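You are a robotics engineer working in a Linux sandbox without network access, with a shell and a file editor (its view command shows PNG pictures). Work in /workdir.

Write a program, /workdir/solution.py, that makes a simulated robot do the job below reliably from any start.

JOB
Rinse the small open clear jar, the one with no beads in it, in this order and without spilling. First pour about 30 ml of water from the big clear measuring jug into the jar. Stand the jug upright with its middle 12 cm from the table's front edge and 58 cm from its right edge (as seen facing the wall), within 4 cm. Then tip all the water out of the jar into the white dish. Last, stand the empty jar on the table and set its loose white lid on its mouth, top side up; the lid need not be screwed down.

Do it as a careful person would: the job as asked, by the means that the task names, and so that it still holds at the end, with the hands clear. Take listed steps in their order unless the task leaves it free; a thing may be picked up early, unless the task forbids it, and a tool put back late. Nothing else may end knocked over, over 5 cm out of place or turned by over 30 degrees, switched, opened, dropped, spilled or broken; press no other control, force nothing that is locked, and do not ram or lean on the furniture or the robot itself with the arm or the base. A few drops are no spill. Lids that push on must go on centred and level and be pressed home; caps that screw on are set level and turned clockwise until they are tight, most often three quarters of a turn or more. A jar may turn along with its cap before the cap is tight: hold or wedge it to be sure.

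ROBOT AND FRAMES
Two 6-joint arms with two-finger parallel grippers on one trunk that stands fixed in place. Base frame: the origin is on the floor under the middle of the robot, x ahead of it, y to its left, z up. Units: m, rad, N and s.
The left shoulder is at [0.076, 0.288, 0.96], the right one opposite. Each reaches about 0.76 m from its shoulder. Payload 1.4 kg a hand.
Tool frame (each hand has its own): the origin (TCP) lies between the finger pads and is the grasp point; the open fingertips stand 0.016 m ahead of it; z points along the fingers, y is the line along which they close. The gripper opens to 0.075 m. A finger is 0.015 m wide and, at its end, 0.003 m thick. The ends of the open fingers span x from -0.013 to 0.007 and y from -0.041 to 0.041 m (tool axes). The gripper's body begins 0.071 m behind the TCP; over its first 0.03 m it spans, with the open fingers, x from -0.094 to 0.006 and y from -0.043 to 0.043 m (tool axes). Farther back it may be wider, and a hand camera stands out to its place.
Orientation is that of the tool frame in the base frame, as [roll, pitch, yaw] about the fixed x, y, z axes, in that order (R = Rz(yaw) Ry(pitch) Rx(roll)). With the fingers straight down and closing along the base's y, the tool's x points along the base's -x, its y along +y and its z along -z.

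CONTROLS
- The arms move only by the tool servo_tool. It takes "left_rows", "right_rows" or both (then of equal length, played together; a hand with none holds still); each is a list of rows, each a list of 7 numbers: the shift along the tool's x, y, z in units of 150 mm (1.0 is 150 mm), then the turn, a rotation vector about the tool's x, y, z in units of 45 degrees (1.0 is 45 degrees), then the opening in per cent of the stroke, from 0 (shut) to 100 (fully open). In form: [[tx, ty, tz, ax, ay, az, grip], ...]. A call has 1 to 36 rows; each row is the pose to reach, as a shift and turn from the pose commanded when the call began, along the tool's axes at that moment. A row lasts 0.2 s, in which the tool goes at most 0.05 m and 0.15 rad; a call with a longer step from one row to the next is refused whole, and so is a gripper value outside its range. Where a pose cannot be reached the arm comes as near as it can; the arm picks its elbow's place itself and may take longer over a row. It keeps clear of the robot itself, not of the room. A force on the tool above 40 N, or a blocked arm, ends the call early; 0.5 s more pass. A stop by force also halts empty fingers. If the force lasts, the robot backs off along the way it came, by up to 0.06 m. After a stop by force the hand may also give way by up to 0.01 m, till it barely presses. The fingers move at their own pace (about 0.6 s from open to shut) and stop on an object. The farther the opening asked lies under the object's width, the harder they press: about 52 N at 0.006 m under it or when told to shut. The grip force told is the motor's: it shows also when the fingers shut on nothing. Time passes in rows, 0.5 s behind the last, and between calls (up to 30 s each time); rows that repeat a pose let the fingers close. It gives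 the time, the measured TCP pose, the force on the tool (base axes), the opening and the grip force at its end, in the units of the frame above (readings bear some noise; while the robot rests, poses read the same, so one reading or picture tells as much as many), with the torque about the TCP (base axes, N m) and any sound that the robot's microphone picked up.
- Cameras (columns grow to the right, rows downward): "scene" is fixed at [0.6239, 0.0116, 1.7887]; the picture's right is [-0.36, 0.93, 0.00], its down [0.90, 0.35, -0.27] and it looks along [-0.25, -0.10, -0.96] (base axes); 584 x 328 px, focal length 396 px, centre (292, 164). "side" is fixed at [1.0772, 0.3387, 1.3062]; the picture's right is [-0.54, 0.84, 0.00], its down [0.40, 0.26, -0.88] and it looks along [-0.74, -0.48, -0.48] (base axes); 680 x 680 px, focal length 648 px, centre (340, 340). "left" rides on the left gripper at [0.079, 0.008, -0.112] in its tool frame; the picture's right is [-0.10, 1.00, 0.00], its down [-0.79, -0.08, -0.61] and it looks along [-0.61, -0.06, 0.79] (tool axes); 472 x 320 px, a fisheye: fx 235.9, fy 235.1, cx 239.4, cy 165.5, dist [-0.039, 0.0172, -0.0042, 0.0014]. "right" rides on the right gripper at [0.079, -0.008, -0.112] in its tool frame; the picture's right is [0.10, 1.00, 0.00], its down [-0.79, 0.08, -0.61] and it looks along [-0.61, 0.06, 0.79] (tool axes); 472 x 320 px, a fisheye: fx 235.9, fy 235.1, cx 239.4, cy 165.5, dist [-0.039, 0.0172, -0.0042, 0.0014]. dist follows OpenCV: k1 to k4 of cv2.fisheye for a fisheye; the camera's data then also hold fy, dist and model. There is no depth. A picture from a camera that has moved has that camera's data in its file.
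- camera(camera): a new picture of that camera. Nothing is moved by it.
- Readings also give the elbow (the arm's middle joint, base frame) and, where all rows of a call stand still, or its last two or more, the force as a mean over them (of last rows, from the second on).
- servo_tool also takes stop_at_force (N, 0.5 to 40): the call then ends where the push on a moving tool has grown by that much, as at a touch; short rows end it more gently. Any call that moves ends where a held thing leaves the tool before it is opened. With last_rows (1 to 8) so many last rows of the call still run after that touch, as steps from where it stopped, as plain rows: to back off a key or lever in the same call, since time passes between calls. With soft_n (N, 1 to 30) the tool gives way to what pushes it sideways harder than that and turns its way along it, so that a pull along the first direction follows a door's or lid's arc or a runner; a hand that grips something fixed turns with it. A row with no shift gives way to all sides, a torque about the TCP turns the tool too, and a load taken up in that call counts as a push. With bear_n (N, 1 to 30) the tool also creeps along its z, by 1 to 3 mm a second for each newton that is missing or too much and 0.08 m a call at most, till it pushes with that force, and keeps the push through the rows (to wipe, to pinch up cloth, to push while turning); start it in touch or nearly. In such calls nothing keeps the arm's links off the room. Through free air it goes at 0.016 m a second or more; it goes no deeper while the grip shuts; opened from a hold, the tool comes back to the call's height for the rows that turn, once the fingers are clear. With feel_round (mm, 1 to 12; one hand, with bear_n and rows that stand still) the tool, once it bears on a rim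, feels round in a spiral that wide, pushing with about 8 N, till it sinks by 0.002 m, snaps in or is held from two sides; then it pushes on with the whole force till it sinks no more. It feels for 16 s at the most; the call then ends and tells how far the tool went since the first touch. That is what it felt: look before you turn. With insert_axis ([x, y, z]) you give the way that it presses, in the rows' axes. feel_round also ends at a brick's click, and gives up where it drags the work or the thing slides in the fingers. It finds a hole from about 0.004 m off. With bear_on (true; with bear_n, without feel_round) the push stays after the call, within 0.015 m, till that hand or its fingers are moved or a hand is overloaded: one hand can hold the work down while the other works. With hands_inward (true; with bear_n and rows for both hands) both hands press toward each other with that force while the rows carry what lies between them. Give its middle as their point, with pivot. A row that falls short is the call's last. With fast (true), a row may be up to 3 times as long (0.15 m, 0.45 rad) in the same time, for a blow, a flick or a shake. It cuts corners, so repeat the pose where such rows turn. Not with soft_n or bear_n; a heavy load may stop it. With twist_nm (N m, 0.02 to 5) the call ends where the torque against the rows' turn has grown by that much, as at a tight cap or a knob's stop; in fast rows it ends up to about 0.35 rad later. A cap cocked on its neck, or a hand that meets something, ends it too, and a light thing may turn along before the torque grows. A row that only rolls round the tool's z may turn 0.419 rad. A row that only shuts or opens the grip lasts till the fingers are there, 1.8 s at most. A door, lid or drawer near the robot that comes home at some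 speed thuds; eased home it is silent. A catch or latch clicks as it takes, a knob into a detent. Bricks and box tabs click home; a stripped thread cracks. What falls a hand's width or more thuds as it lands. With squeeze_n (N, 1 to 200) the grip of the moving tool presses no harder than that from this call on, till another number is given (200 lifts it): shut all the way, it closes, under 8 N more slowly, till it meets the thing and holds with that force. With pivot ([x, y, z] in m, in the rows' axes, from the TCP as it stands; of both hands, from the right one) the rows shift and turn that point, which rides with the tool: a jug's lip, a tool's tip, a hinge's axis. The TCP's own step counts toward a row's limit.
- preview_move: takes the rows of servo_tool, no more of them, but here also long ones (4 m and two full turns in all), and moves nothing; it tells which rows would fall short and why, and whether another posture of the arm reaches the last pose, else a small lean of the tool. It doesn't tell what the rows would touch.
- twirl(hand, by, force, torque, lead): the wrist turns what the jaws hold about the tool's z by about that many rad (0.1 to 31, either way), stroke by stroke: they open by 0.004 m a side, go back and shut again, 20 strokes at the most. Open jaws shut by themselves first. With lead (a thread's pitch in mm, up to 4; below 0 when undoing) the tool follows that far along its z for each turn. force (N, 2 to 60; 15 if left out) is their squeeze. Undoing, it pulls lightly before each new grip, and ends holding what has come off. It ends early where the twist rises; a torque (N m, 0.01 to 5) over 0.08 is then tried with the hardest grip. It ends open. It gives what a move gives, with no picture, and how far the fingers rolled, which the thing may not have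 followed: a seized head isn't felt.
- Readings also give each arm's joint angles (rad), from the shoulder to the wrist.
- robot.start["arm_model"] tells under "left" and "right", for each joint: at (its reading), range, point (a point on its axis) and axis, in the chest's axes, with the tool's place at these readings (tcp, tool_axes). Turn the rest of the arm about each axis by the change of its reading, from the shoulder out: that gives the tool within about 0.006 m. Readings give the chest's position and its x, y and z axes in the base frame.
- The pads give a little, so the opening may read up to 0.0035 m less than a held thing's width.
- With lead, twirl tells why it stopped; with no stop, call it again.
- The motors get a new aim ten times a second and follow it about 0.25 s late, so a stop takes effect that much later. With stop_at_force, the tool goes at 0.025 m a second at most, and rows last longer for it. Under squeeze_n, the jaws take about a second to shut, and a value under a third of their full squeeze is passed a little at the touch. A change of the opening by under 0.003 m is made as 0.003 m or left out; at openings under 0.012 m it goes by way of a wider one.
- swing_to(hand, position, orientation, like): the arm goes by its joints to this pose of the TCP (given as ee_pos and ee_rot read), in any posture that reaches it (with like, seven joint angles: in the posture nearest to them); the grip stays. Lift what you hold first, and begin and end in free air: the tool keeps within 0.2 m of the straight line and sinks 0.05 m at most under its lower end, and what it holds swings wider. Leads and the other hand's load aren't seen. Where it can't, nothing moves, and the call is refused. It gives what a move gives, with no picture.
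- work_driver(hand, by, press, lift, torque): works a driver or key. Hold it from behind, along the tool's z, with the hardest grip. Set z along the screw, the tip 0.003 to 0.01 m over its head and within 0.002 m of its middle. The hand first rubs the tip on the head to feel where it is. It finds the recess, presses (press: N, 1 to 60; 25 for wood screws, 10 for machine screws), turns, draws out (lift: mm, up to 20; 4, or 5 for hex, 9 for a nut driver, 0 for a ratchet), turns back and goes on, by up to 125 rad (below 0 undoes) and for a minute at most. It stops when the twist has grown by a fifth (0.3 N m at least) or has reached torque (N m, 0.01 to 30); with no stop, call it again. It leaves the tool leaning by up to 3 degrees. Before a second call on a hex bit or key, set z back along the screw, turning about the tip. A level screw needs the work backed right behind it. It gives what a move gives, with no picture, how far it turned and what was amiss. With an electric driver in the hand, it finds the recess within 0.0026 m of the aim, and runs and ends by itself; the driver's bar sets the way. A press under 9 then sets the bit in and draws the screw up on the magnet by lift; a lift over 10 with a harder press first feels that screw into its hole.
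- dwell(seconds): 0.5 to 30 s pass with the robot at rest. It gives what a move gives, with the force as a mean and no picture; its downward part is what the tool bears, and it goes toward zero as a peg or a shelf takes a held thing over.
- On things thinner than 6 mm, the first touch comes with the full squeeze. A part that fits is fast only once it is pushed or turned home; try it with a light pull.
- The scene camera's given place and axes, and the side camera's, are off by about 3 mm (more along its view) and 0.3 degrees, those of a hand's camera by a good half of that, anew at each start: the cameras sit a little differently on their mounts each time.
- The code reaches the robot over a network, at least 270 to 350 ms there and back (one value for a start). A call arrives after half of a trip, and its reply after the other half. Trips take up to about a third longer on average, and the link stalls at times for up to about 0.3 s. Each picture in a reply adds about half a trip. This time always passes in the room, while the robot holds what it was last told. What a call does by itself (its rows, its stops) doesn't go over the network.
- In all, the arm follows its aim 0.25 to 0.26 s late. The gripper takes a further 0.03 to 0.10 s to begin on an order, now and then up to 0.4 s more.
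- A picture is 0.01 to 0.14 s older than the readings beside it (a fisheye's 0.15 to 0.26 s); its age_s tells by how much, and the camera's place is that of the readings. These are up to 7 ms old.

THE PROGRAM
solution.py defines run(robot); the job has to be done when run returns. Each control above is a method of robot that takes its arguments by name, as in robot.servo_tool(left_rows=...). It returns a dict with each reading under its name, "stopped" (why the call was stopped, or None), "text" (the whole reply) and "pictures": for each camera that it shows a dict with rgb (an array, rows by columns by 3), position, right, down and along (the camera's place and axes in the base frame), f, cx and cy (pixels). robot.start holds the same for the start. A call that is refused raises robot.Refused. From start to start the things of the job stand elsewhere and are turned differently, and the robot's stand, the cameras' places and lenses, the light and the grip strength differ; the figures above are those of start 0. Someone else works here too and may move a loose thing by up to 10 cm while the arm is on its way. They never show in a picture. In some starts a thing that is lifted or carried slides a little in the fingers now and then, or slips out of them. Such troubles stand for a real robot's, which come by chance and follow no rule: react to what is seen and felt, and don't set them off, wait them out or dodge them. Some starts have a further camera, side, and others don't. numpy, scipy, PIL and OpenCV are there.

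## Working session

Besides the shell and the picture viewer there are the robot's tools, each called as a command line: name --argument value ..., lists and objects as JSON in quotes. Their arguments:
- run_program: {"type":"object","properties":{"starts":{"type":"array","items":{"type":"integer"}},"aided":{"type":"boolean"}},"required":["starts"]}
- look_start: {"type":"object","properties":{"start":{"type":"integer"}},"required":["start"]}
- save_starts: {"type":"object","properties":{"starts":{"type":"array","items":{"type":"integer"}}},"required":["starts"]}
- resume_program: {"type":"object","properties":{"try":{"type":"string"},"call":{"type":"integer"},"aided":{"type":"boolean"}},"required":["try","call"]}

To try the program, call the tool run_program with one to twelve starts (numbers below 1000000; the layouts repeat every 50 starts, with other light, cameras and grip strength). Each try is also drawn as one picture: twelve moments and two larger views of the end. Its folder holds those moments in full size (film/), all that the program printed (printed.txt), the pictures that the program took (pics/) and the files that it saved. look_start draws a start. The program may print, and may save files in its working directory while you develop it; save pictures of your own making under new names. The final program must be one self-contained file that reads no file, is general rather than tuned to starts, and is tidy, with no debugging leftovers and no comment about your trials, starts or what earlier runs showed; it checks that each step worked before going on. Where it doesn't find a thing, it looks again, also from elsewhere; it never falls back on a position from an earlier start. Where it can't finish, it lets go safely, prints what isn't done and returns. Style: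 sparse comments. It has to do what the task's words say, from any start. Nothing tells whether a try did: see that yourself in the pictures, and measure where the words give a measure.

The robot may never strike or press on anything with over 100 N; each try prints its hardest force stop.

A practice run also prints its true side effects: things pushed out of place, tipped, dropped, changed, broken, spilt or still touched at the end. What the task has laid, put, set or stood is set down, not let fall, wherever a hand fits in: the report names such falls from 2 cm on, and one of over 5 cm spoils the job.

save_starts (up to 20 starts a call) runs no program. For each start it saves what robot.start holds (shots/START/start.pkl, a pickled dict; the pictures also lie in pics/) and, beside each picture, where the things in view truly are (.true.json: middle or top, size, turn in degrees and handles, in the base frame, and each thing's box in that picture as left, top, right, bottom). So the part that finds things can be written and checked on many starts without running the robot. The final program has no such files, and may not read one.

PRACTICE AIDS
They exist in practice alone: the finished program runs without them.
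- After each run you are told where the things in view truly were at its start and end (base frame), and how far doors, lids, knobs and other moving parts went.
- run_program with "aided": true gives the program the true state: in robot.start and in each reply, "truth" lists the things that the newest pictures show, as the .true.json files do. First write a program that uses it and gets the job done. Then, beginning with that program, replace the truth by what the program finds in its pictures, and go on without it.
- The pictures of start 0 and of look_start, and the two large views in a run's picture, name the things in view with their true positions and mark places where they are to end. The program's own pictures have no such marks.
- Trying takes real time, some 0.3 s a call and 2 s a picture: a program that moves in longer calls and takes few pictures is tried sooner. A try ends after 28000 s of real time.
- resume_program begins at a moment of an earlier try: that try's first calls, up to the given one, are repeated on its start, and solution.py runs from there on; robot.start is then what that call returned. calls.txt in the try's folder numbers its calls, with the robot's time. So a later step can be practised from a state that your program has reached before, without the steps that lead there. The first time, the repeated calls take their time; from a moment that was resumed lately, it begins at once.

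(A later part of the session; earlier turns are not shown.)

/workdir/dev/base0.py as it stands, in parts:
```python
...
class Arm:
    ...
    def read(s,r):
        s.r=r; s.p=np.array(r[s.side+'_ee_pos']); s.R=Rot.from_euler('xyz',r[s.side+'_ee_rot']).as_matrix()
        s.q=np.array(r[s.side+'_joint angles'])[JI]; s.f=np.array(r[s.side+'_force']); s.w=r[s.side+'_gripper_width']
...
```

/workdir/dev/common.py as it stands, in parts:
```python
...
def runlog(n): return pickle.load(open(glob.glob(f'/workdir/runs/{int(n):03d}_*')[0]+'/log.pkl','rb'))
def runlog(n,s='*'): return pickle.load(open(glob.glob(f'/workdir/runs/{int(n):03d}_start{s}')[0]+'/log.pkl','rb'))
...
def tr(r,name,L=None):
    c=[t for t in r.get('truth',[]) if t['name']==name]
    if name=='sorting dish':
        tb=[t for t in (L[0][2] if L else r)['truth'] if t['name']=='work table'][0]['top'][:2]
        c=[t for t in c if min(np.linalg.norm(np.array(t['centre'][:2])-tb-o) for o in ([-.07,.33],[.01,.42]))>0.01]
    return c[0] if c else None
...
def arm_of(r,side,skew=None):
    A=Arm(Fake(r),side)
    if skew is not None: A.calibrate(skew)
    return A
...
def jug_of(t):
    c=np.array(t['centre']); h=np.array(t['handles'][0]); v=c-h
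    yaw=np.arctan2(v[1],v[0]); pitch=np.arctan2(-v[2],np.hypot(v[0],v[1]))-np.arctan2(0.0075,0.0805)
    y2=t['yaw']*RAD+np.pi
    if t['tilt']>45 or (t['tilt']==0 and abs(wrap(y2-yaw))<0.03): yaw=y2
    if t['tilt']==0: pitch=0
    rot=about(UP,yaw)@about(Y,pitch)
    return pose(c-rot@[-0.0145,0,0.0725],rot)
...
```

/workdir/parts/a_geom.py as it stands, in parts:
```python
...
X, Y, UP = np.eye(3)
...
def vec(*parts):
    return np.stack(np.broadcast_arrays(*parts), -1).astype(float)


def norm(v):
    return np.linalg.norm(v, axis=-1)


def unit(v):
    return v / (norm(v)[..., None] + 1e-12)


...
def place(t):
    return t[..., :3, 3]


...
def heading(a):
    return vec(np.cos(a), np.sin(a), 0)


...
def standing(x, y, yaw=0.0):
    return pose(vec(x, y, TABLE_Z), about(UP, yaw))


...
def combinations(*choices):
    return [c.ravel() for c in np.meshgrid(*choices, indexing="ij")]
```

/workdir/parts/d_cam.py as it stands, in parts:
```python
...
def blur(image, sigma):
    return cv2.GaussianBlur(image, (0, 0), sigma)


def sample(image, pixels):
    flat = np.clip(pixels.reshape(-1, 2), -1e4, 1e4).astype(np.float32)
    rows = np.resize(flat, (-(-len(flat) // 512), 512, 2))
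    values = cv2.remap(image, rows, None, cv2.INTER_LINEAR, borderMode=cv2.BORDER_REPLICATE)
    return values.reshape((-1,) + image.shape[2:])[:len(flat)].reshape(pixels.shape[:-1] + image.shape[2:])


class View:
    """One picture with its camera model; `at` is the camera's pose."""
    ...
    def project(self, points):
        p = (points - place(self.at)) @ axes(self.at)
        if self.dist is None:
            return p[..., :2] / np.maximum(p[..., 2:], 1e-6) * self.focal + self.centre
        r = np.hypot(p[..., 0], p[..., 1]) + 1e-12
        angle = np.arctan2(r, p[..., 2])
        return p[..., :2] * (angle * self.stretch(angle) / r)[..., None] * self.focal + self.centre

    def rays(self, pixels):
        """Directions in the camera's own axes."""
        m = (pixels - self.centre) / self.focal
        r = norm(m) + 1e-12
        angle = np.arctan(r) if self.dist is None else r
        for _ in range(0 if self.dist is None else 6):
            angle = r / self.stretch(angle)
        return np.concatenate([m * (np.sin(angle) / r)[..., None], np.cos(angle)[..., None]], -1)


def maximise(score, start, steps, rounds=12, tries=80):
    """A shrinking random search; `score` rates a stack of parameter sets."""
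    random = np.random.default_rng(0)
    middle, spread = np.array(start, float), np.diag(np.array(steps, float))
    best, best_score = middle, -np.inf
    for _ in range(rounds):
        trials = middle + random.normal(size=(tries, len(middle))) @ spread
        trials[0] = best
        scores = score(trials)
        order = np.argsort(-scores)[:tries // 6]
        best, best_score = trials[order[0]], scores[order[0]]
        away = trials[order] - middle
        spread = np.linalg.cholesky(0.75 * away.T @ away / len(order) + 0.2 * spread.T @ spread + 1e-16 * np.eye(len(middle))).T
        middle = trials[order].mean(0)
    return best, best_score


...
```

run_program --starts '[0,1,2,3,4,6,8,9,10,11,12,13]' --aided true

```text
start 0: the program ran to its end; ended at 70 s after 30 calls; force stops 0; side effects: none; picture: runs/015_start0/film.png
truly, at the start (base frame, m): water jug middle [0.561, -0.297, 0.832], turned -95.0 degrees; spare bead jar middle [0.619, 0.098, 0.789], turned -128.0 degrees; work table top [0.8, 0.0, 0.76], turned -90.0 degrees; sorting dish middle [0.476, 0.191, 0.772], turned -60.0 degrees; jar lid middle [0.5, 0.1, 0.766], turned -90.0 degrees
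truly, at the end (base frame, m): water jug middle [0.561, -0.297, 0.832], turned -95.0 degrees; spare bead jar middle [0.619, 0.098, 0.789], turned -128.0 degrees; work table top [0.8, 0.0, 0.76], turned -90.0 degrees; sorting dish middle [0.476, 0.191, 0.772], turned -60.0 degrees; jar lid middle [0.5, 0.1, 0.766], turned -90.0 degrees; ear hook middle [0.743, 0.155, 0.761], turned -35.0 degrees; ear hook middle [0.755, 0.076, 0.761], turned -29.0 degrees; sorting dish middle [0.73, 0.33, 0.772], turned -90.0 degrees; bead link middle [0.772, 0.063, 0.763], turned 66.0 degrees; ear hook middle [0.771, 0.05, 0.761], turned -5.0 degrees; ear hook middle [0.77, 0.045, 0.761], turned -92.0 degrees; ear hook middle [0.77, 0.019, 0.761], turned -166.0 degrees; bead drop middle [0.831, 0.025, 0.763], turned to -101.1 degrees (shut -125.0, open 125.0); bead earring middle [0.832, 0.011, 0.761], turned -117.0 degrees; round-nose pliers handle middle [0.682, -0.105, 0.766], turned to -0.0 degrees (shut 0.0, open 15.0); bead drop middle [0.851, 0.021, 0.763], turned to -67.2 degrees (shut -125.0, open 125.0)
truly, parts that move: round-nose pliers handle turns from 0 (shut) to 15 (open) degrees: -0 at the start, -0 to -0 on the way, -0 at the end; cleaner time key slides from 0 (shut) to 2 (open) mm: -0 at the start, -0 to -0 on the way, -0 at the end; bead drop turns from -125 (shut) to 125 (open) degrees: -101.1 at the start, -101.1 to -101.1 on the way, -101.1 at the end; bead drop turns from -125 (shut) to 125 (open) degrees: -101.1 at the start, -101.1 to -101.1 on the way, -101.1 at the end; bead drop turns from -125 (shut) to 125 (open) degrees: -67.2 at the start, -67.2 to -67.2 on the way, -67.2 at the end
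skew [-2.5845  0.6769 -2.7799]
skew [-1.3415 -1.2464  1.0029]

start 1: the program ran to its end; ended at 74 s after 31 calls; force stops 0; side effects: none; picture: runs/015_start1/film.png
truly, at the start (base frame, m): water jug middle [0.547, -0.219, 0.832], turned 180.0 degrees; spare bead jar middle [0.439, 0.116, 0.789], turned 56.0 degrees; work table top [0.7, 0.1, 0.76], turned -90.0 degrees; sorting dish middle [0.484, 0.358, 0.772], turned -95.0 degrees; jar lid middle [0.4, 0.2, 0.766], turned -90.0 degrees; sponge middle [0.63, -0.43, 0.776]; brass bangle middle [0.67, -0.32, 0.762], turned -90.0 degrees; steel bangle middle [0.7, -0.235, 0.762], turned -90.0 degrees; round-nose pliers handle middle [0.582, -0.005, 0.766], turned to -0.0 degrees (shut 0.0, open 15.0); round-nose pliers middle [0.607, -0.001, 0.766], turned -90.0 degrees; gift box lid middle [0.82, -0.26, 0.781], turned -90.0 degrees; gift box middle [0.82, -0.26, 0.773], turned -90.0 degrees; ear hook middle [0.642, 0.255, 0.761], turned -35.0 degrees
truly, at the end (base frame, m): water jug middle [0.547, -0.219, 0.832], turned 180.0 degrees; spare bead jar middle [0.372, 0.124, 0.789], turned 55.0 degrees; work table top [0.7, 0.1, 0.76], turned -90.0 degrees; sorting dish middle [0.484, 0.358, 0.772], turned -95.0 degrees; jar lid middle [0.4, 0.2, 0.766], turned -90.0 degrees; ear hook middle [0.642, 0.255, 0.761], turned -35.0 degrees; ear hook middle [0.655, 0.176, 0.761], turned -29.0 degrees; head pin middle [0.618, 0.314, 0.761], turned 160.0 degrees; head pin middle [0.622, 0.314, 0.761], turned 164.0 degrees; head pin middle [0.626, 0.313, 0.761], turned 169.0 degrees; head pin middle [0.631, 0.314, 0.761], turned 174.0 degrees; head pin middle [0.635, 0.316, 0.761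], turned 178.0 degrees; head pin middle [0.639, 0.313, 0.761], turned -178.0 degrees; round-nose pliers handle middle [0.582, -0.005, 0.766], turned to -0.0 degrees (shut 0.0, open 15.0); bead link middle [0.672, 0.163, 0.763], turned 66.0 degrees; ear hook middle [0.67, 0.145, 0.761], turned -92.0 degrees
truly, parts that move: round-nose pliers handle turns from 0 (shut) to 15 (open) degrees: -0 at the start, -0 to -0 on the way, -0 at the end; cleaner time key slides from 0 (shut) to 2 (open) mm: -0 at the start, -0 to -0 on the way, -0 at the end; cleaner lid turns from 0 (shut) to 100 (open) degrees: -0 at the start, -0 to -0 on the way, -0 at the end; cleaner start key slides from 0 (shut) to 2 (open) mm: -0 at the start, -0 to -0 on the way, -0 at the end; bead drop turns from -125 (shut) to 125 (open) degrees: -101.1 at the start, -101.1 to -101.1 on the way, -101.1 at the end
skew [ 0.083  -0.1858 -2.4638]
skew [-0.062   2.1918 -2.1354]

start 2: the program ran to its end; ended at 69 s after 30 calls; force stops 0; side effects: none; picture: runs/015_start2/film.png
truly, at the start (base frame, m): water jug middle [0.443, -0.232, 0.832], turned 102.0 degrees; spare bead jar middle [0.414, -0.03, 0.789], turned 21.0 degrees; work table top [0.7, 0.0, 0.76], turned -90.0 degrees; sorting dish middle [0.48, 0.215, 0.772], turned -10.0 degrees; jar lid middle [0.4, 0.1, 0.766], turned -90.0 degrees; sorting dish middle [0.63, 0.33, 0.772], turned -90.0 degrees; head pin middle [0.618, 0.214, 0.761], turned 160.0 degrees; head pin middle [0.622, 0.214, 0.761], turned 164.0 degrees; head pin middle [0.626, 0.213, 0.761], turned 169.0 degrees; head pin middle [0.631, 0.213, 0.761], turned 174.0 degrees; head pin middle [0.635, 0.216, 0.761], turned 178.0 degrees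; head pin middle [0.639, 0.213, 0.761], turned -178.0 degrees; head pin middle [0.643, 0.214, 0.761], turned -174.0 degrees; head pin middle [0.647, 0.213, 0.761], turned -169.0 degrees; head pin middle [0.651, 0.215, 0.761], turned -165.0 degrees
truly, at the end (base frame, m): water jug middle [0.443, -0.232, 0.832], turned 102.0 degrees; spare bead jar middle [0.414, -0.03, 0.789], turned 21.0 degrees; work table top [0.7, 0.0, 0.76], turned -90.0 degrees; sorting dish middle [0.48, 0.215, 0.772], turned -10.0 degrees; jar lid middle [0.4, 0.1, 0.766], turned -90.0 degrees; round-nose pliers handle middle [0.582, -0.105, 0.766], turned to -0.0 degrees (shut 0.0, open 15.0); ear hook middle [0.655, 0.076, 0.761], turned -29.0 degrees; ear hook middle [0.643, 0.155, 0.761], turned -35.0 degrees; round-nose pliers middle [0.607, -0.102, 0.766], turned -90.0 degrees; ear hook middle [0.671, 0.05, 0.761], turned -5.0 degrees; ear hook middle [0.67, 0.045, 0.761], turned -92.0 degrees; bead link middle [0.672, 0.063, 0.763], turned 66.0 degrees; head pin middle [0.618, 0.214, 0.761], turned 160.0 degrees; ear hook middle [0.67, 0.019, 0.761], turned -166.0 degrees; head pin middle [0.622, 0.214, 0.761], turned 164.0 degrees; head pin middle [0.626, 0.213, 0.761], turned 169.0 degrees
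truly, parts that move: kitchen scale tare button slides from 0 (shut) to 2 (open) mm: -0 at the start, -0 to -0 on the way, -0 at the end; round-nose pliers handle turns from 0 (shut) to 15 (open) degrees: -0 at the start, -0 to -0 on the way, -0 at the end; bead drop turns from -125 (shut) to 125 (open) degrees: -101.1 at the start, -101.1 to -101.1 on the way, -101.1 at the end
skew [-0.0342  0.8117  0.7061]
skew [ 0.5103  2.4549 -2.1869]

start 3: the program ran to its end; ended at 76 s after 32 calls; force stops 0; side effects: none; picture: runs/015_start3/film.png
truly, at the start (base frame, m): water jug middle [0.489, -0.247, 0.832], turned 69.0 degrees; spare bead jar middle [0.396, 0.013, 0.789], turned 83.0 degrees; work table top [0.75, 0.0, 0.76], turned -90.0 degrees; sorting dish middle [0.491, 0.235, 0.772], turned -151.0 degrees; jar lid middle [0.45, 0.1, 0.766], turned -90.0 degrees; sorting dish middle [0.68, 0.33, 0.772], turned -90.0 degrees; kitchen scale tare button middle [0.624, 0.565, 0.779], slid to -0.0 (shut 0.0, open 0.002); round-nose pliers handle middle [0.632, -0.105, 0.766], turned to -0.0 degrees (shut 0.0, open 15.0); sorting dish middle [0.76, 0.42, 0.772], turned -90.0 degrees; round-nose pliers middle [0.657, -0.101, 0.766], turned -90.0 degrees; brass bangle middle [0.72, -0.42, 0.762], turned -90.0 degrees
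truly, at the end (base frame, m): water jug middle [0.489, -0.247, 0.832], turned 69.0 degrees; spare bead jar middle [0.396, 0.013, 0.789], turned 83.0 degrees; work table top [0.75, 0.0, 0.76], turned -90.0 degrees; sorting dish middle [0.491, 0.235, 0.772], turned -151.0 degrees; jar lid middle [0.45, 0.1, 0.766], turned -90.0 degrees; round-nose pliers handle middle [0.632, -0.105, 0.766], turned to -0.0 degrees (shut 0.0, open 15.0); round-nose pliers middle [0.657, -0.101, 0.766], turned -90.0 degrees; sorting dish middle [0.68, 0.33, 0.772], turned -90.0 degrees
truly, parts that move: kitchen scale tare button slides from 0 (shut) to 2 (open) mm: -0 at the start, -0 to -0 on the way, -0 at the end; round-nose pliers handle turns from 0 (shut) to 15 (open) degrees: -0 at the start, -0 to -0 on the way, -0 at the end; flat-nose pliers handle turns from 0 (shut) to 24 (open) degrees: -0 at the start, -0 to -0 on the way, -0 at the end
skew [-0.5728 -1.4536 -2.5448]
skew [ 0.2789 -1.0109 -0.9245]

start 4: the program ran to its end; ended at 73 s after 31 calls; force stops 0; side effects: none; picture: runs/015_start4/film.png
truly, at the start (base frame, m): water jug middle [0.374, -0.233, 0.832], turned 109.0 degrees; spare bead jar middle [0.528, 0.059, 0.789], turned 50.0 degrees; work table top [0.7, 0.05, 0.76], turned -90.0 degrees; sorting dish middle [0.507, 0.331, 0.772], turned 164.0 degrees; jar lid middle [0.4, 0.15, 0.766], turned -90.0 degrees; brass bangle middle [0.67, -0.37, 0.762], turned -90.0 degrees; steel bangle middle [0.7, -0.285, 0.762], turned -90.0 degrees; sponge middle [0.63, -0.48, 0.776]; round-nose pliers handle middle [0.582, -0.055, 0.766], turned to -0.0 degrees (shut 0.0, open 15.0); round-nose pliers middle [0.607, -0.051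, 0.766], turned -90.0 degrees; gift box lid middle [0.82, -0.31, 0.781], turned -90.0 degrees; gift box middle [0.82, -0.31, 0.773], turned -90.0 degrees; phone middle [0.822, -0.104, 0.764], turned -105.0 degrees; cleaner start key middle [0.836, -0.516, 0.802], slid to -0.0 (shut 0.0, open 0.002); flat-nose pliers middle [0.789, -0.014, 0.765], turned -90.0 degrees; flat-nose pliers handle middle [0.784, 0.025, 0.764], turned to -0.0 degrees (shut 0.0, open 24.0)
truly, at the end (base frame, m): water jug middle [0.374, -0.233, 0.832], turned 109.0 degrees; spare bead jar middle [0.528, 0.059, 0.789], turned 50.0 degrees; work table top [0.7, 0.05, 0.76], turned -90.0 degrees; sorting dish middle [0.507, 0.331, 0.772], turned 164.0 degrees; jar lid middle [0.4, 0.15, 0.766], turned -90.0 degrees; ear hook middle [0.655, 0.126, 0.761], turned -29.0 degrees; ear hook middle [0.642, 0.205, 0.761], turned -35.0 degrees; bead link middle [0.672, 0.113, 0.763], turned 66.0 degrees; ear hook middle [0.687, 0.191, 0.761], turned -1.0 degrees; round-nose pliers handle middle [0.582, -0.055, 0.766], turned to -0.0 degrees (shut 0.0, open 15.0); bead link middle [0.728, 0.159, 0.763], turned 145.0 degrees; bead link middle [0.731, 0.146, 0.763], turned 101.0 degrees; round-nose pliers middle [0.607, -0.051, 0.766], turned -90.0 degrees; bead link middle [0.736, 0.136, 0.763], turned 51.0 degrees; bead drop middle [0.731, 0.075, 0.763], turned to -101.1 degrees (shut -125.0, open 125.0); bead link middle [0.743, 0.145, 0.764], turned 117.0 degrees
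truly, parts that move: round-nose pliers handle turns from 0 (shut) to 15 (open) degrees: -0 at the start, -0 to -0 on the way, -0 at the end; cleaner start key slides from 0 (shut) to 2 (open) mm: -0 at the start, -0 to -0 on the way, -0 at the end; flat-nose pliers handle turns from 0 (shut) to 24 (open) degrees: -0 at the start, -0 to -0 on the way, -0 at the end; bead drop turns from -125 (shut) to 125 (open) degrees: -101.1 at the start, -101.1 to -101.1 on the way, -101.1 at the end; bead drop turns from -125 (shut) to 125 (open) degrees: 101 at the start, 101 to 101 on the way, 101 at the end; bead drop turns from -125 (shut) to 125 (open) degrees: -101.1 at the start, -101.1 to -101.1 on the way, -101.1 at the end
skew [-4.9622 -1.4095 -1.7894]
skew [ 1.0283 -0.2407  7.7112]

start 6: the program ran to its end; ended at 74 s after 31 calls; force stops 0; side effects: none; picture: runs/015_start6/film.png
truly, at the start (base frame, m): water jug middle [0.549, -0.159, 0.832], turned -83.0 degrees; spare bead jar middle [0.523, 0.066, 0.789], turned 48.0 degrees; work table top [0.75, 0.1, 0.76], turned -90.0 degrees; sorting dish middle [0.539, 0.314, 0.772], turned 61.0 degrees; jar lid middle [0.45, 0.2, 0.766], turned -90.0 degrees; sponge middle [0.68, -0.43, 0.776]; brass bangle middle [0.72, -0.32, 0.762], turned -90.0 degrees; steel bangle middle [0.75, -0.235, 0.762], turned -90.0 degrees; round-nose pliers handle middle [0.632, -0.005, 0.766], turned to -0.0 degrees (shut 0.0, open 15.0); round-nose pliers middle [0.657, -0.001, 0.766], turned -90.0 degrees
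truly, at the end (base frame, m): water jug middle [0.549, -0.159, 0.832], turned -83.0 degrees; spare bead jar middle [0.523, 0.066, 0.789], turned 48.0 degrees; work table top [0.75, 0.1, 0.76], turned -90.0 degrees; sorting dish middle [0.539, 0.314, 0.772], turned 61.0 degrees; jar lid middle [0.45, 0.2, 0.766], turned -90.0 degrees; ear hook middle [0.705, 0.176, 0.761], turned -29.0 degrees; round-nose pliers handle middle [0.632, -0.005, 0.766], turned to -0.0 degrees (shut 0.0, open 15.0); ear hook middle [0.721, 0.15, 0.761], turned -5.0 degrees; ear hook middle [0.721, 0.12, 0.761], turned 9.0 degrees; ear hook middle [0.692, 0.255, 0.761], turned -35.0 degrees; ear hook middle [0.72, 0.145, 0.761], turned -92.0 degrees; bead link middle [0.722, 0.163, 0.763], turned 66.0 degrees; round-nose pliers middle [0.657, -0.001, 0.766], turned -90.0 degrees; ear hook middle [0.72, 0.119, 0.761], turned -166.0 degrees; ear hook middle [0.733, 0.237, 0.761], turned -151.0 degrees; ear hook middle [0.737, 0.241, 0.761], turned -1.0 degrees
truly, parts that move: round-nose pliers handle turns from 0 (shut) to 15 (open) degrees: -0 at the start, -0 to -0 on the way, -0 at the end; cleaner time key slides from 0 (shut) to 2 (open) mm: -0 at the start, -0 to -0 on the way, -0 at the end; cleaner start key slides from 0 (shut) to 2 (open) mm: -0 at the start, -0 to -0 on the way, -0 at the end; bead drop turns from -125 (shut) to 125 (open) degrees: -101.1 at the start, -101.1 to -101.1 on the way, -101.1 at the end
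skew [-0.7675 -1.2309  1.3695]
skew [ 2.6989  1.9659 -1.8454]

start 8: the program ran to its end; ended at 72 s after 31 calls; force stops 0; side effects: none; picture: runs/015_start8/film.png
truly, at the start (base frame, m): water jug middle [0.518, -0.148, 0.832], turned 3.0 degrees; spare bead jar middle [0.422, 0.116, 0.789], turned 17.0 degrees; work table top [0.7, 0.1, 0.76], turned -90.0 degrees; sorting dish middle [0.524, 0.293, 0.772], turned 7.0 degrees; jar lid middle [0.4, 0.2, 0.766], turned -90.0 degrees; sponge middle [0.63, -0.43, 0.776]; brass bangle middle [0.67, -0.32, 0.762], turned -90.0 degrees; steel bangle middle [0.7, -0.235, 0.762], turned -90.0 degrees; round-nose pliers handle middle [0.582, -0.005, 0.766], turned to -0.0 degrees (shut 0.0, open 15.0); round-nose pliers middle [0.607, -0.001, 0.766], turned -90.0 degrees; gift box lid middle [0.82, -0.26, 0.781], turned -90.0 degrees; gift box middle [0.82, -0.26, 0.773], turned -90.0 degrees
truly, at the end (base frame, m): water jug middle [0.518, -0.148, 0.832], turned 3.0 degrees; spare bead jar middle [0.422, 0.116, 0.789], turned 17.0 degrees; work table top [0.7, 0.1, 0.76], turned -90.0 degrees; sorting dish middle [0.524, 0.293, 0.772], turned 7.0 degrees; jar lid middle [0.4, 0.2, 0.766], turned -90.0 degrees; round-nose pliers handle middle [0.582, -0.005, 0.766], turned to -0.0 degrees (shut 0.0, open 15.0); bead link middle [0.672, 0.163, 0.763], turned 66.0 degrees; round-nose pliers middle [0.607, -0.001, 0.766], turned -90.0 degrees; sorting dish middle [0.63, 0.43, 0.772], turned -90.0 degrees; bead link middle [0.728, 0.209, 0.763], turned 145.0 degrees; bead link middle [0.731, 0.196, 0.763], turned 101.0 degrees; bead drop middle [0.731, 0.125, 0.763], turned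 to -101.1 degrees (shut -125.0, open 125.0); bead link middle [0.743, 0.195, 0.764], turned 117.0 degrees; bead link middle [0.744, 0.204, 0.763], turned 134.0 degrees; bead drop middle [0.749, 0.129, 0.763], turned to 101.0 degrees (shut -125.0, open 125.0); bead drop middle [0.76, 0.15, 0.763], turned to 135.7 degrees (shut -125.0, open 144.0)
truly, parts that move: round-nose pliers handle turns from 0 (shut) to 15 (open) degrees: -0 at the start, -0 to -0 on the way, -0 at the end; cleaner time key slides from 0 (shut) to 2 (open) mm: -0 at the start, -0 to -0 on the way, -0 at the end; cleaner start key slides from 0 (shut) to 2 (open) mm: -0 at the start, -0 to -0 on the way, -0 at the end; bead drop turns from -125 (shut) to 125 (open) degrees: -101.1 at the start, -101.1 to -101.1 on the way, -101.1 at the end; bead drop turns from -125 (shut) to 125 (open) degrees: 101 at the start, 101 to 101 on the way, 101 at the end; flat-nose pliers handle turns from 0 (shut) to 24 (open) degrees: -0 at the start, -0 to -0 on the way, -0 at the end; bead drop turns from -125 (shut) to 144 (open) degrees: 135.7 at the start, 135.7 to 135.7 on the way, 135.7 at the end; bead drop turns from -125 (shut) to 133 (open) degrees: 125.6 at the start, 125.6 to 125.6 on the way, 125.6 at the end
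skew [-0.1157 -1.4315  1.5572]
skew [ 2.0336 -1.5051  2.0125]

start 9: the program ran to its end; ended at 77 s after 32 calls; force stops 0; side effects: none; picture: runs/015_start9/film.png
truly, at the start (base frame, m): water jug middle [0.47, -0.282, 0.832], turned 74.0 degrees; spare bead jar middle [0.571, 0.028, 0.789], turned -55.0 degrees; work table top [0.8, 0.0, 0.76], turned -90.0 degrees; sorting dish middle [0.54, 0.263, 0.772], turned -34.0 degrees; jar lid middle [0.5, 0.1, 0.766], turned -90.0 degrees; sorting dish middle [0.73, 0.33, 0.772], turned -90.0 degrees; kitchen scale tare button middle [0.674, 0.565, 0.779], slid to -0.0 (shut 0.0, open 0.002); round-nose pliers handle middle [0.682, -0.105, 0.766], turned to -0.0 degrees (shut 0.0, open 15.0); sorting dish middle [0.81, 0.42, 0.772], turned -90.0 degrees
truly, at the end (base frame, m): water jug middle [0.47, -0.282, 0.832], turned 74.0 degrees; spare bead jar middle [0.571, 0.028, 0.789], turned -55.0 degrees; work table top [0.8, 0.0, 0.76], turned -90.0 degrees; sorting dish middle [0.54, 0.263, 0.772], turned -34.0 degrees; jar lid middle [0.5, 0.1, 0.766], turned -90.0 degrees; round-nose pliers handle middle [0.682, -0.105, 0.766], turned to -0.0 degrees (shut 0.0, open 15.0); round-nose pliers middle [0.707, -0.101, 0.766], turned -90.0 degrees; sorting dish middle [0.73, 0.33, 0.772], turned -90.0 degrees; flat-nose pliers handle middle [0.884, -0.025, 0.764], turned to -0.0 degrees (shut 0.0, open 24.0); flat-nose pliers middle [0.889, -0.064, 0.765], turned -90.0 degrees; bead tub lid middle [0.951, 0.142, 0.764], turned -90.0 degrees; sorting dish middle [0.81, 0.42, 0.772], turned -90.0 degrees; heart charm middle [0.91, -0.091, 0.77], turned -172.0 degrees; phone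 middle [0.922, -0.154, 0.764], turned -105.0 degrees
truly, parts that move: kitchen scale tare button slides from 0 (shut) to 2 (open) mm: -0 at the start, -0 to -0 on the way, -0 at the end; round-nose pliers handle turns from 0 (shut) to 15 (open) degrees: -0 at the start, -0 to -0 on the way, -0 at the end; flat-nose pliers handle turns from 0 (shut) to 24 (open) degrees: -0 at the start, -0 to -0 on the way, -0 at the end
skew [ 0.3359 -0.0879 -0.9166]
skew [-0.5205 -0.5254  0.43  ]

start 10: the program ran to its end; ended at 72 s after 31 calls; force stops 0; side effects: jar spare tipped; picture: runs/015_start10/film.png
truly, at the start (base frame, m): water jug middle [0.547, -0.223, 0.832], turned -49.0 degrees; spare bead jar middle [0.591, 0.091, 0.789], turned -119.0 degrees; work table top [0.75, 0.1, 0.76], turned -90.0 degrees; sorting dish middle [0.503, 0.348, 0.772], turned 33.0 degrees; jar lid middle [0.45, 0.2, 0.766], turned -90.0 degrees; sponge middle [0.68, -0.43, 0.776]; brass bangle middle [0.72, -0.32, 0.762], turned -90.0 degrees; steel bangle middle [0.75, -0.235, 0.762], turned -90.0 degrees; round-nose pliers handle middle [0.632, -0.005, 0.766], turned to -0.0 degrees (shut 0.0, open 15.0); round-nose pliers middle [0.657, -0.001, 0.766], turned -90.0 degrees
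truly, at the end (base frame, m): water jug middle [0.547, -0.223, 0.832], turned -49.0 degrees; spare bead jar middle [0.467, 0.149, 0.783], turned -132.0 degrees; work table top [0.75, 0.1, 0.76], turned -90.0 degrees; sorting dish middle [0.503, 0.348, 0.772], turned 33.0 degrees; jar lid middle [0.45, 0.201, 0.766], turned -90.0 degrees; ear hook middle [0.705, 0.176, 0.761], turned -29.0 degrees; ear hook middle [0.692, 0.255, 0.761], turned -35.0 degrees; ear hook middle [0.72, 0.145, 0.761], turned -92.0 degrees; bead link middle [0.722, 0.163, 0.763], turned 66.0 degrees; ear hook middle [0.72, 0.119, 0.761], turned -166.0 degrees; ear hook middle [0.733, 0.237, 0.761], turned -151.0 degrees; ear hook middle [0.737, 0.241, 0.761], turned -1.0 degrees; head pin middle [0.668, 0.314, 0.761], turned 160.0 degrees; head pin middle [0.672, 0.314, 0.761], turned 164.0 degrees; head pin middle [0.676, 0.313, 0.761], turned 169.0 degrees; head pin middle [0.681, 0.314, 0.761], turned 174.0 degrees
truly, parts that move: round-nose pliers handle turns from 0 (shut) to 15 (open) degrees: -0 at the start, -0 to -0 on the way, -0 at the end; flat-nose pliers handle turns from 0 (shut) to 24 (open) degrees: -0 at the start, -0 to -0 on the way, -0 at the end
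skew [0.8941 1.0934 1.7384]
skew [4.972  1.6449 0.4732]

start 11: the program ran to its end; ended at 70 s after 29 calls; force stops 0; side effects: none; picture: runs/015_start11/film.png
truly, at the start (base frame, m): water jug middle [0.473, -0.204, 0.832], turned -157.0 degrees; spare bead jar middle [0.608, 0.119, 0.789], turned 113.0 degrees; work table top [0.8, 0.1, 0.76], turned -90.0 degrees; sorting dish middle [0.623, 0.212, 0.772], turned -71.0 degrees; jar lid middle [0.5, 0.2, 0.766], turned -90.0 degrees; sponge middle [0.73, -0.43, 0.776]; brass bangle middle [0.77, -0.32, 0.762], turned -90.0 degrees; steel bangle middle [0.8, -0.235, 0.762], turned -90.0 degrees; round-nose pliers handle middle [0.682, -0.005, 0.766], turned to -0.0 degrees (shut 0.0, open 15.0); round-nose pliers middle [0.707, -0.001, 0.766], turned -90.0 degrees
truly, at the end (base frame, m): water jug middle [0.473, -0.204, 0.832], turned -157.0 degrees; spare bead jar middle [0.608, 0.119, 0.789], turned 113.0 degrees; work table top [0.8, 0.1, 0.76], turned -90.0 degrees; sorting dish middle [0.623, 0.212, 0.772], turned -71.0 degrees; jar lid middle [0.5, 0.2, 0.766], turned -90.0 degrees; ear hook middle [0.755, 0.176, 0.761], turned -29.0 degrees; ear hook middle [0.771, 0.15, 0.761], turned -5.0 degrees; bead link middle [0.772, 0.163, 0.763], turned 66.0 degrees; ear hook middle [0.77, 0.145, 0.761], turned -92.0 degrees; ear hook middle [0.771, 0.12, 0.761], turned 9.0 degrees; round-nose pliers handle middle [0.682, -0.005, 0.766], turned to -0.0 degrees (shut 0.0, open 15.0); round-nose pliers middle [0.707, -0.001, 0.766], turned -90.0 degrees; sorting dish middle [0.73, 0.43, 0.772], turned -90.0 degrees; flat-nose pliers handle middle [0.884, 0.075, 0.764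], turned to -0.0 degrees (shut 0.0, open 24.0); flat-nose pliers middle [0.889, 0.036, 0.765], turned -90.0 degrees; bead tub lid middle [0.951, 0.242, 0.764], turned -90.0 degrees
truly, parts that move: round-nose pliers handle turns from 0 (shut) to 15 (open) degrees: -0 at the start, -0 to -0 on the way, -0 at the end; flat-nose pliers handle turns from 0 (shut) to 24 (open) degrees: -0 at the start, -0 to -0 on the way, -0 at the end
skew [-4.9287  3.0113  5.3946]
skew [0.5149 0.8467 0.4915]
dish no free way for the left arm

start 12: the program ran to its end; ended at 77 s after 32 calls; force stops 0; side effects: none; picture: runs/015_start12/film.png
truly, at the start (base frame, m): water jug middle [0.49, -0.288, 0.832], turned 82.0 degrees; spare bead jar middle [0.445, -0.008, 0.789], turned 129.0 degrees; work table top [0.75, 0.0, 0.76], turned -90.0 degrees; sorting dish middle [0.547, 0.191, 0.772], turned -22.0 degrees; jar lid middle [0.45, 0.1, 0.766], turned -90.0 degrees; sorting dish middle [0.68, 0.33, 0.772], turned -90.0 degrees; ear hook middle [0.692, 0.155, 0.761], turned -35.0 degrees; kitchen scale tare button middle [0.624, 0.565, 0.779], slid to -0.0 (shut 0.0, open 0.002); sponge middle [0.68, -0.53, 0.776]; ear hook middle [0.733, 0.137, 0.761], turned -151.0 degrees; ear hook middle [0.737, 0.141, 0.761], turned -1.0 degrees; ear hook middle [0.705, 0.076, 0.761], turned -29.0 degrees; sorting dish middle [0.76, 0.42, 0.772], turned -90.0 degrees; bead link middle [0.722, 0.063, 0.763], turned 66.0 degrees; ear hook middle [0.721, 0.05, 0.761], turned -5.0 degrees; ear hook middle [0.72, 0.045, 0.761], turned -92.0 degrees
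truly, at the end (base frame, m): water jug middle [0.49, -0.288, 0.832], turned 82.0 degrees; spare bead jar middle [0.445, -0.008, 0.789], turned 129.0 degrees; work table top [0.75, 0.0, 0.76], turned -90.0 degrees; sorting dish middle [0.547, 0.191, 0.772], turned -22.0 degrees; jar lid middle [0.45, 0.1, 0.766], turned -90.0 degrees; round-nose pliers handle middle [0.632, -0.105, 0.766], turned to -0.0 degrees (shut 0.0, open 15.0); ear hook middle [0.705, 0.076, 0.761], turned -29.0 degrees; ear hook middle [0.692, 0.155, 0.761], turned -35.0 degrees; ear hook middle [0.721, 0.05, 0.761], turned -5.0 degrees; ear hook middle [0.72, 0.045, 0.761], turned -92.0 degrees; round-nose pliers middle [0.657, -0.101, 0.766], turned -90.0 degrees; ear hook middle [0.721, 0.02, 0.761], turned 9.0 degrees; bead link middle [0.722, 0.063, 0.763], turned 66.0 degrees; ear hook middle [0.72, 0.019, 0.761], turned -166.0 degrees; ear hook middle [0.733, 0.137, 0.761], turned -151.0 degrees; ear hook middle [0.737, 0.141, 0.761], turned -1.0 degrees
truly, parts that move: kitchen scale tare button slides from 0 (shut) to 2 (open) mm: -0 at the start, -0 to -0 on the way, -0 at the end; round-nose pliers handle turns from 0 (shut) to 15 (open) degrees: -0 at the start, -0 to -0 on the way, -0 at the end
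skew [ 1.752  -2.0064 -1.2421]
skew [-0.7627  1.1009 -0.8799]

start 13: the program ran to its end; ended at 67 s after 28 calls; force stops 0; side effects: none; picture: runs/015_start13/film.png
truly, at the start (base frame, m): water jug middle [0.539, -0.261, 0.832], turned 84.0 degrees; spare bead jar middle [0.491, 0.048, 0.789], turned 28.0 degrees; work table top [0.75, 0.05, 0.76], turned -90.0 degrees; sorting dish middle [0.587, 0.179, 0.772], turned -2.0 degrees; jar lid middle [0.45, 0.15, 0.766], turned -90.0 degrees
truly, at the end (base frame, m): water jug middle [0.539, -0.261, 0.832], turned 84.0 degrees; spare bead jar middle [0.536, -0.023, 0.789], turned 29.0 degrees; work table top [0.75, 0.05, 0.76], turned -90.0 degrees; sorting dish middle [0.587, 0.179, 0.772], turned -2.0 degrees; jar lid middle [0.45, 0.15, 0.766], turned -90.0 degrees; round-nose pliers handle middle [0.632, -0.055, 0.766], turned to -0.0 degrees (shut 0.0, open 15.0); round-nose pliers middle [0.657, -0.052, 0.766], turned -90.0 degrees; bead link middle [0.778, 0.159, 0.763], turned 145.0 degrees; bead link middle [0.794, 0.154, 0.763], turned 134.0 degrees; sorting dish middle [0.68, 0.38, 0.772], turned -90.0 degrees; flat-nose pliers handle middle [0.834, 0.025, 0.764], turned to -0.0 degrees (shut 0.0, open 24.0); flat-nose pliers middle [0.839, -0.014, 0.765], turned -90.0 degrees; heart charm middle [0.86, -0.041, 0.77], turned -172.0 degrees; heart charm middle [0.853, -0.072, 0.77], turned 25.0 degrees; bead tub lid middle [0.901, 0.192, 0.764], turned -90.0 degrees; heart charm middle [0.867, -0.055, 0.77], turned -93.0 degrees
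truly, parts that move: kitchen scale tare button slides from 0 (shut) to 2 (open) mm: -0 at the start, -0 to -0 on the way, -0 at the end; round-nose pliers handle turns from 0 (shut) to 15 (open) degrees: -0 at the start, -0 to -0 on the way, -0 at the end; flat-nose pliers handle turns from 0 (shut) to 24 (open) degrees: -0 at the start, -0 to -0 on the way, -0 at the end
skew [ 2.127   0.0585 -2.8523]
skew [-0.3977  2.2707 -0.5194]
dish no free way for the left arm
```

```bash
cd /workdir; cat > dev/t.py <<'E'
exec(open('dev/common.py').read())
for s in (1,10,13):
    L=runlog(15,s); last=None; hands=None
    print('start',s)
    for i,(n,kw,r,nt) in enumerate(L):
        if 'left_ee_pos' in r: hands=(np.round(r['left_ee_pos'],2),np.round(r['right_ee_pos'],2))
        t=tr(r,'spare bead jar')
        if i>=14 and n=='camera': print(' ',i,r.get('clock'),kw['camera'],nt.get('tag'),t and (t['centre'],t['tilt']),*hands)
E
python3 dev/t.py
```

```text
start 1
  14 None scene survey ([0.439, 0.116, 0.789], 0) [0.2 0.5 1. ] [ 0.2 -0.5  1. ]
  16 None right jug ([0.439, 0.116, 0.789], 0) [0.2 0.5 1. ] [ 0.55 -0.34  0.94]
  18 None right jug ([0.439, 0.116, 0.789], 0) [0.2 0.5 1. ] [ 0.5  -0.11  0.94]
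  19 None scene busy ([0.439, 0.116, 0.789], 0) [0.2 0.5 1. ] [ 0.5  -0.11  0.94]
  21 None right jar ([0.439, 0.116, 0.789], 0) [0.2 0.5 1. ] [0.43 0.1  0.85]
  24 None left jar ([0.372, 0.124, 0.789], 0) [0.41 0.13 0.85] [ 0.19 -0.5   1.  ]
  25 None scene busy ([0.372, 0.124, 0.789], 0) [0.41 0.13 0.85] [ 0.19 -0.5   1.  ]
  27 None left lid ([0.372, 0.124, 0.789], 0) [0.39 0.2  0.82] [ 0.19 -0.5   1.  ]
  29 None left dish ([0.372, 0.124, 0.789], 0) [0.48 0.36 0.88] [ 0.19 -0.5   1.  ]
  31 None left watch ([0.372, 0.124, 0.789], 0) [0.41 0.19 0.85] [ 0.19 -0.5   1.  ]
start 10
  14 None scene survey ([0.591, 0.091, 0.789], 0) [0.2 0.5 1. ] [ 0.2 -0.5  1. ]
  16 None right jug ([0.591, 0.091, 0.789], 0) [0.2 0.5 1. ] [ 0.52 -0.33  0.95]
  18 None right jug ([0.591, 0.091, 0.789], 0) [0.2 0.5 1. ] [ 0.48 -0.1   0.95]
  19 None scene busy ([0.591, 0.091, 0.789], 0) [0.2 0.5 1. ] [ 0.48 -0.1   0.95]
  21 None right jar ([0.591, 0.091, 0.789], 0) [0.2 0.5 1. ] [0.56 0.08 0.87]
  24 None left jar ([0.498, 0.112, 0.789], 0) [0.56 0.1  0.85] [ 0.19 -0.52  1.01]
  25 None scene busy ([0.498, 0.112, 0.789], 0) [0.56 0.1  0.85] [ 0.19 -0.52  1.01]
  27 None left lid ([0.467, 0.149, 0.783], 97) [0.44 0.2  0.82] [ 0.19 -0.52  1.01]
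  29 None left dish ([0.467, 0.149, 0.783], 97) [0.5  0.35 0.88] [ 0.19 -0.52  1.01]
  31 None left watch ([0.467, 0.149, 0.783], 97) [0.58 0.17 0.85] [ 0.19 -0.52  1.01]
start 13
  15 None right jug ([0.491, 0.048, 0.789], 0) [0.2 0.5 1. ] [ 0.52 -0.4   0.94]
  17 None right jug ([0.491, 0.048, 0.789], 0) [0.2 0.5 1. ] [ 0.51 -0.15  0.94]
  18 None scene busy ([0.491, 0.048, 0.789], 0) [0.2 0.5 1. ] [ 0.51 -0.15  0.94]
  20 None right jar ([0.491, 0.048, 0.789], 0) [0.2 0.5 1. ] [0.47 0.03 0.85]
  23 None left jar ([0.536, -0.023, 0.789], 0) [0.46 0.06 0.86] [ 0.19 -0.5   1.  ]
  24 None scene busy ([0.536, -0.023, 0.789], 0) [0.46 0.06 0.86] [ 0.19 -0.5   1.  ]
  26 None left lid ([0.536, -0.023, 0.789], 0) [0.44 0.15 0.83] [ 0.19 -0.5   1.  ]
  28 None left watch ([0.536, -0.023, 0.789], 0) [0.47 0.12 0.85] [ 0.19 -0.5   1.  ]
```

```bash
cd /workdir; python3 - <<'E'
s=open('parts/d_cam.py').read()
s=s.replace('''        if arm:
            self.q,''','''        self.blurred = {}
        if arm:
            self.q,''')
s=s.replace('''def maximise(''','''    def across(self, curves, scale):
        """Light, blue, red and clearness just inside, on and just outside curves that run anticlockwise."""
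        if scale not in self.blurred:
            self.blurred[scale] = blur(np.dstack([self.light, self.blue, self.red, self.clear]), 0.65 * scale)
        pixels = self.project(curves).astype(np.float32)
        outward = unit(np.gradient(pixels, axis=-2))[..., ::-1] * np.float32([-1.6 * scale, 1.6 * scale])
        return np.moveaxis(sample(self.blurred[scale], np.stack([pixels - outward, pixels, pixels + outward])), -1, 1)


def maximise(''').replace("np.cos(angle)[..., None]], -1)\n\n\n    def across","np.cos(angle)[..., None]], -1)\n\n    def across")
open('parts/d_cam.py','w').write(s)
E
cat > parts/e_see.py <<'E'
# ------------------------------------------------------------ round things
# A rating tells, for each trial place of a thing's foot, how well the picture agrees: about 0 for bare table.

JAR_RING, JAR_RING_Z, JAR_HEIGHT = 0.0208, 0.046, 0.058
LID_RADIUS, LID_HEIGHT = 0.0222, 0.012
DISH_RADIUS, DISH_HEIGHT = 0.039, 0.023


def circle(radius, z, count=32):
    return np.asarray(radius)[..., None] * heading(np.arange(count) * 2 * np.pi / count) + np.asarray(z)[..., None] * UP


def soft(value, half):
    return value / (np.abs(value) + half)


def seen_mean(values, clear):
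    seen = clear > 0.9
    return (values * seen).sum(-1) / np.maximum(seen.sum(-1), 0.5 * seen.shape[-1])


def rate_jar(view, feet, scale):
    inner, on, outer = view.across(feet[..., None, :] + circle(JAR_RING, JAR_RING_Z), scale)
    ridge = on[0] - (inner[0] + outer[0]) / 2 - 0.3 * np.abs(inner[0] - outer[0])
    return seen_mean(soft(ridge, 0.06), on[3])


def rate_lid(view, feet, scale):
    inner, on, outer = view.across(feet[..., None, :] + circle(LID_RADIUS, LID_HEIGHT), scale)
    return seen_mean(soft(inner[0] - outer[0], 0.15), on[3])


def rate_dish(view, feet, scale):
    inner, on, outer = view.across(feet[..., None, :] + circle(DISH_RADIUS, DISH_HEIGHT), scale)
    tint = np.hypot(seen_mean(inner[1] - outer[1], on[3]) + 0.05, seen_mean(inner[2] - outer[2], on[3]))
    return seen_mean(soft(on[0] - outer[0], 0.12), on[3]) - 4 * (tint - 0.05).clip(0)


def spots(middle, reach, step):
    span = np.arange(-reach, reach + step / 2, step)
    offsets = vec(*combinations(span, span), 0)
    return middle + offsets[norm(offsets) <= reach + 1e-6]


def locate(rate, view, feet, scale, loose):
    """The best of the trial places, refined; `loose` is how far the height may differ."""
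    start = feet[np.argmax(rate(view, feet, scale))]
    best = start
    for scale in (scale, 1.0):
        best, score = maximise(lambda p: rate(view, p, scale) - 0.01 * ((p[:, 2] - start[2]) / loose) ** 2,
                               best, np.array([0.002, 0.002, min(0.002, loose)]) * scale, 10, 60)
    return best, score
E
cat > dev/data.py <<'E'
exec(open('dev/common.py').read())
def shots(tags,runs=((15,s) for s in(0,1,2,3,4,6,8,9,10,11,12,13))):
    for n,s in runs:
        L=runlog(n,s); last=L[0][2]; sk={}
        for i,(nm,kw,r,nt) in enumerate(L):
            if nt.get('skew') is not None and nt.get('tag')!='cal': sk[kw['camera']]=nt['skew']
        for i,(nm,kw,r,nt) in enumerate(L):
            if 'left_ee_pos' in r: last=r
            if nm=='camera' and nt.get('tag') in tags:
                c=kw['camera']; A=arm_of(last,c,sk[c]) if c!='scene' else None
                th={k:standing(*t['centre'][:2]) for k,t in(('jar',tr(r,'spare bead jar')),('lid',tr(r,'jar lid')),('dish',tr(r,'sorting dish',L))) if t and t['tilt']<5}
                if tr(r,'water jug'): th['jug']=jug_of(tr(r,'water jug'))
                yield s,i,c,nt['tag'],View(r['pictures'][c],A),th,A,tr(L[0][2],'work table')['top']
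E
cat > dev/t.py <<'E'
exec(open('dev/data.py').read())
import time
RATE=dict(jar=rate_jar,lid=rate_lid,dish=rate_dish); res={}
for s,i,c,tag,v,th,A,tb in shots(('jar','lid','dish','watch')):
    k='jar' if tag=='watch' else tag
    if k not in th or norm(place(th[k])-place(A.tool))>0.14+0.03*(k=='dish'): continue
    t0=time.time(); p,sc=locate(RATE[k],v,spots(place(th[k])+[0.01,-0.01,0],0.035,0.002),2.0,0.008); e=(p-place(th[k]))*1e3
    ray=unit(p-place(v.at)); res.setdefault((tag,c),[]).append(np.r_[e,e@ray,sc])
    print(s,c[0],tag,np.round(e,1),'depth %.1f'%(e@ray),'sc %.2f'%sc,'t%.2f'%(time.time()-t0))
for k,x in res.items(): print(k,np.median(x,0).round(2),np.std(x,0).round(2))
E
python3 dev/t.py
```

```text
0 r jar [ 35.2 -26.7   7.2] depth 14.5 sc -0.00 t0.02
0 l jar [28.8 -8.5 -0.2] depth 26.5 sc 0.07 t0.02
0 l lid [-1.4 -3.2  2.5] depth -1.6 sc 0.67 t0.01
0 l dish [ 0.2 -0.6  1. ] depth -0.7 sc 0.62 t0.02
0 l watch [-8.2 10.8  8.7] depth -15.9 sc 0.24 t0.02
1 r jar [  6.3 -29.7  -1. ] depth -10.9 sc 0.02 t0.02
1 l jar [-4.4 -1.9  5.6] depth -5.2 sc 0.29 t0.02
1 l lid [-2.5 -0.8  2.9] depth -3.5 sc 0.64 t0.02
1 l dish [-0.9  0.7  1.8] depth -2.0 sc 0.63 t0.02
1 l watch [-3.9  0.5  6.5] depth -6.5 sc 0.28 t0.02
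2 r jar [-1.3 14.2 -4.7] depth 10.0 sc 0.07 t0.02
2 l jar [  6.1 -27.7  -7. ] depth 25.4 sc -0.05 t0.02
2 l lid [-0.6 -3.5  2.1] depth -0.5 sc 0.66 t0.02
2 l dish [ 0.3 -2.   1.2] depth -0.7 sc 0.61 t0.02
2 l watch [ 20.3 -39.9  -3.6] depth 39.6 sc -0.02 t0.02
3 r jar [-8.6 -8.6  7.4] depth -14.2 sc 0.21 t0.02
3 l jar [ 52.2 -19.1  -1.6] depth 48.8 sc 0.04 t0.01
3 l lid [-6.1  0.8  2.1] depth -5.2 sc 0.65 t0.02
3 l dish [-5.2  0.8  0.7] depth -3.0 sc 0.60 t0.01
3 l watch [-18.4   8.4  10.2] depth -22.1 sc 0.19 t0.02
4 r jar [  0.5 -26.8  -1.7] depth -9.6 sc 0.04 t0.02
4 l jar [-20.5   7.   13.1] depth -24.8 sc 0.17 t0.02
4 l lid [-0.4 -3.8  2.6] depth -0.9 sc 0.66 t0.02
4 l dish [ 3.3 -1.1  0.8] depth 0.8 sc 0.63 t0.01
4 l watch [ 19.5 -26.7  -8.7] depth 32.5 sc 0.20 t0.02
6 r jar [25.2 27.1 -3.7] depth 33.6 sc -0.02 t0.02
6 l jar [-5.5 -4.3  5.6] depth -5.0 sc 0.25 t0.01
6 l lid [-1.8 -1.7  3.6] depth -3.4 sc 0.64 t0.02
6 l dish [-0.4 -0.7  2.4] depth -2.3 sc 0.64 t0.02
6 l watch [-4.7 -2.3  6.4] depth -4.8 sc 0.35 t0.02
8 r jar [ 2.7 13.1 -2.2] depth 11.3 sc 0.03 t0.02
8 l jar [ -6.6 -32.2   1.3] depth 13.0 sc 0.07 t0.02
8 l lid [-4.2  0.8 -0.6] depth -2.3 sc 0.66 t0.02
8 l dish [-1.6  0.5 -2.1] depth 1.2 sc 0.64 t0.02
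8 l watch [-9.6  5.2  4.7] depth -11.6 sc 0.26 t0.01
9 r jar [-20.5  -9.8  -0.9] depth -16.5 sc 0.06 t0.02
9 l jar [-18.1   6.3   1. ] depth -16.0 sc -0.01 t0.02
9 l lid [ 0.9 -3.7  1.6] depth 0.5 sc 0.65 t0.01
9 l dish [ 1.6 -1.7 -0. ] depth 0.9 sc 0.62 t0.02
9 l watch [ 12.7 -37.8  -2.7] depth 34.7 sc 0.04 t0.02
10 r jar [ 40.7 -11.6   0.9] depth 25.5 sc 0.03 t0.01
10 l jar [ 29.  -17.3   0.6] depth 24.1 sc 0.03 t0.01
10 l lid [1.  0.8 3.6] depth -2.2 sc 0.66 t0.01
10 l dish [1.4 1.9 2. ] depth -1.1 sc 0.65 t0.02
11 r jar [27.4  8.2  2.1] depth 22.0 sc 0.03 t0.02
11 l jar [18.4 12.8 -0.8] depth 12.7 sc 0.05 t0.01
11 l lid [-4.9  3.2  0.9] depth -4.3 sc 0.67 t0.02
11 l watch [-15.5  20.    9. ] depth -25.7 sc 0.18 t0.02
12 r jar [-16.8  -8.3   3.8] depth -16.7 sc 0.04 t0.01
12 l jar [-7.  -5.2  6.1] depth -4.3 sc 0.15 t0.02
12 l lid [-1.1 -5.   0.6] depth 0.7 sc 0.66 t0.02
12 l dish [ 1.8 -5.1 -1.3] depth 2.7 sc 0.63 t0.01
12 l watch [ 25.6 -19.8  -0.1] depth 28.3 sc 0.01 t0.01
13 r jar [-11.8  -2.9   7.6] depth -13.0 sc 0.11 t0.01
13 l lid [-1.3 -2.7  3.8] depth -2.8 sc 0.64 t0.01
('jar', 'right') [ 1.64 -8.44 -0.02  0.2   0.03] [19.83 17.2   4.2  17.63  0.06]
('jar', 'left') [-4.4  -5.19  1.   12.74  0.07] [21.71 13.83  5.01 20.8   0.1 ]
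('lid', 'left') [-1.36 -2.19  2.26 -2.24  0.66] [2.1  2.41 1.28 1.77 0.01]
('dish', 'left') [ 0.28 -0.65  0.94 -0.7   0.63] [2.22 1.87 1.37 1.68 0.01]
('watch', 'left') [-4.32 -0.87  5.57 -5.66  0.2 ] [15.33 20.2   6.08 24.49  0.12]
```

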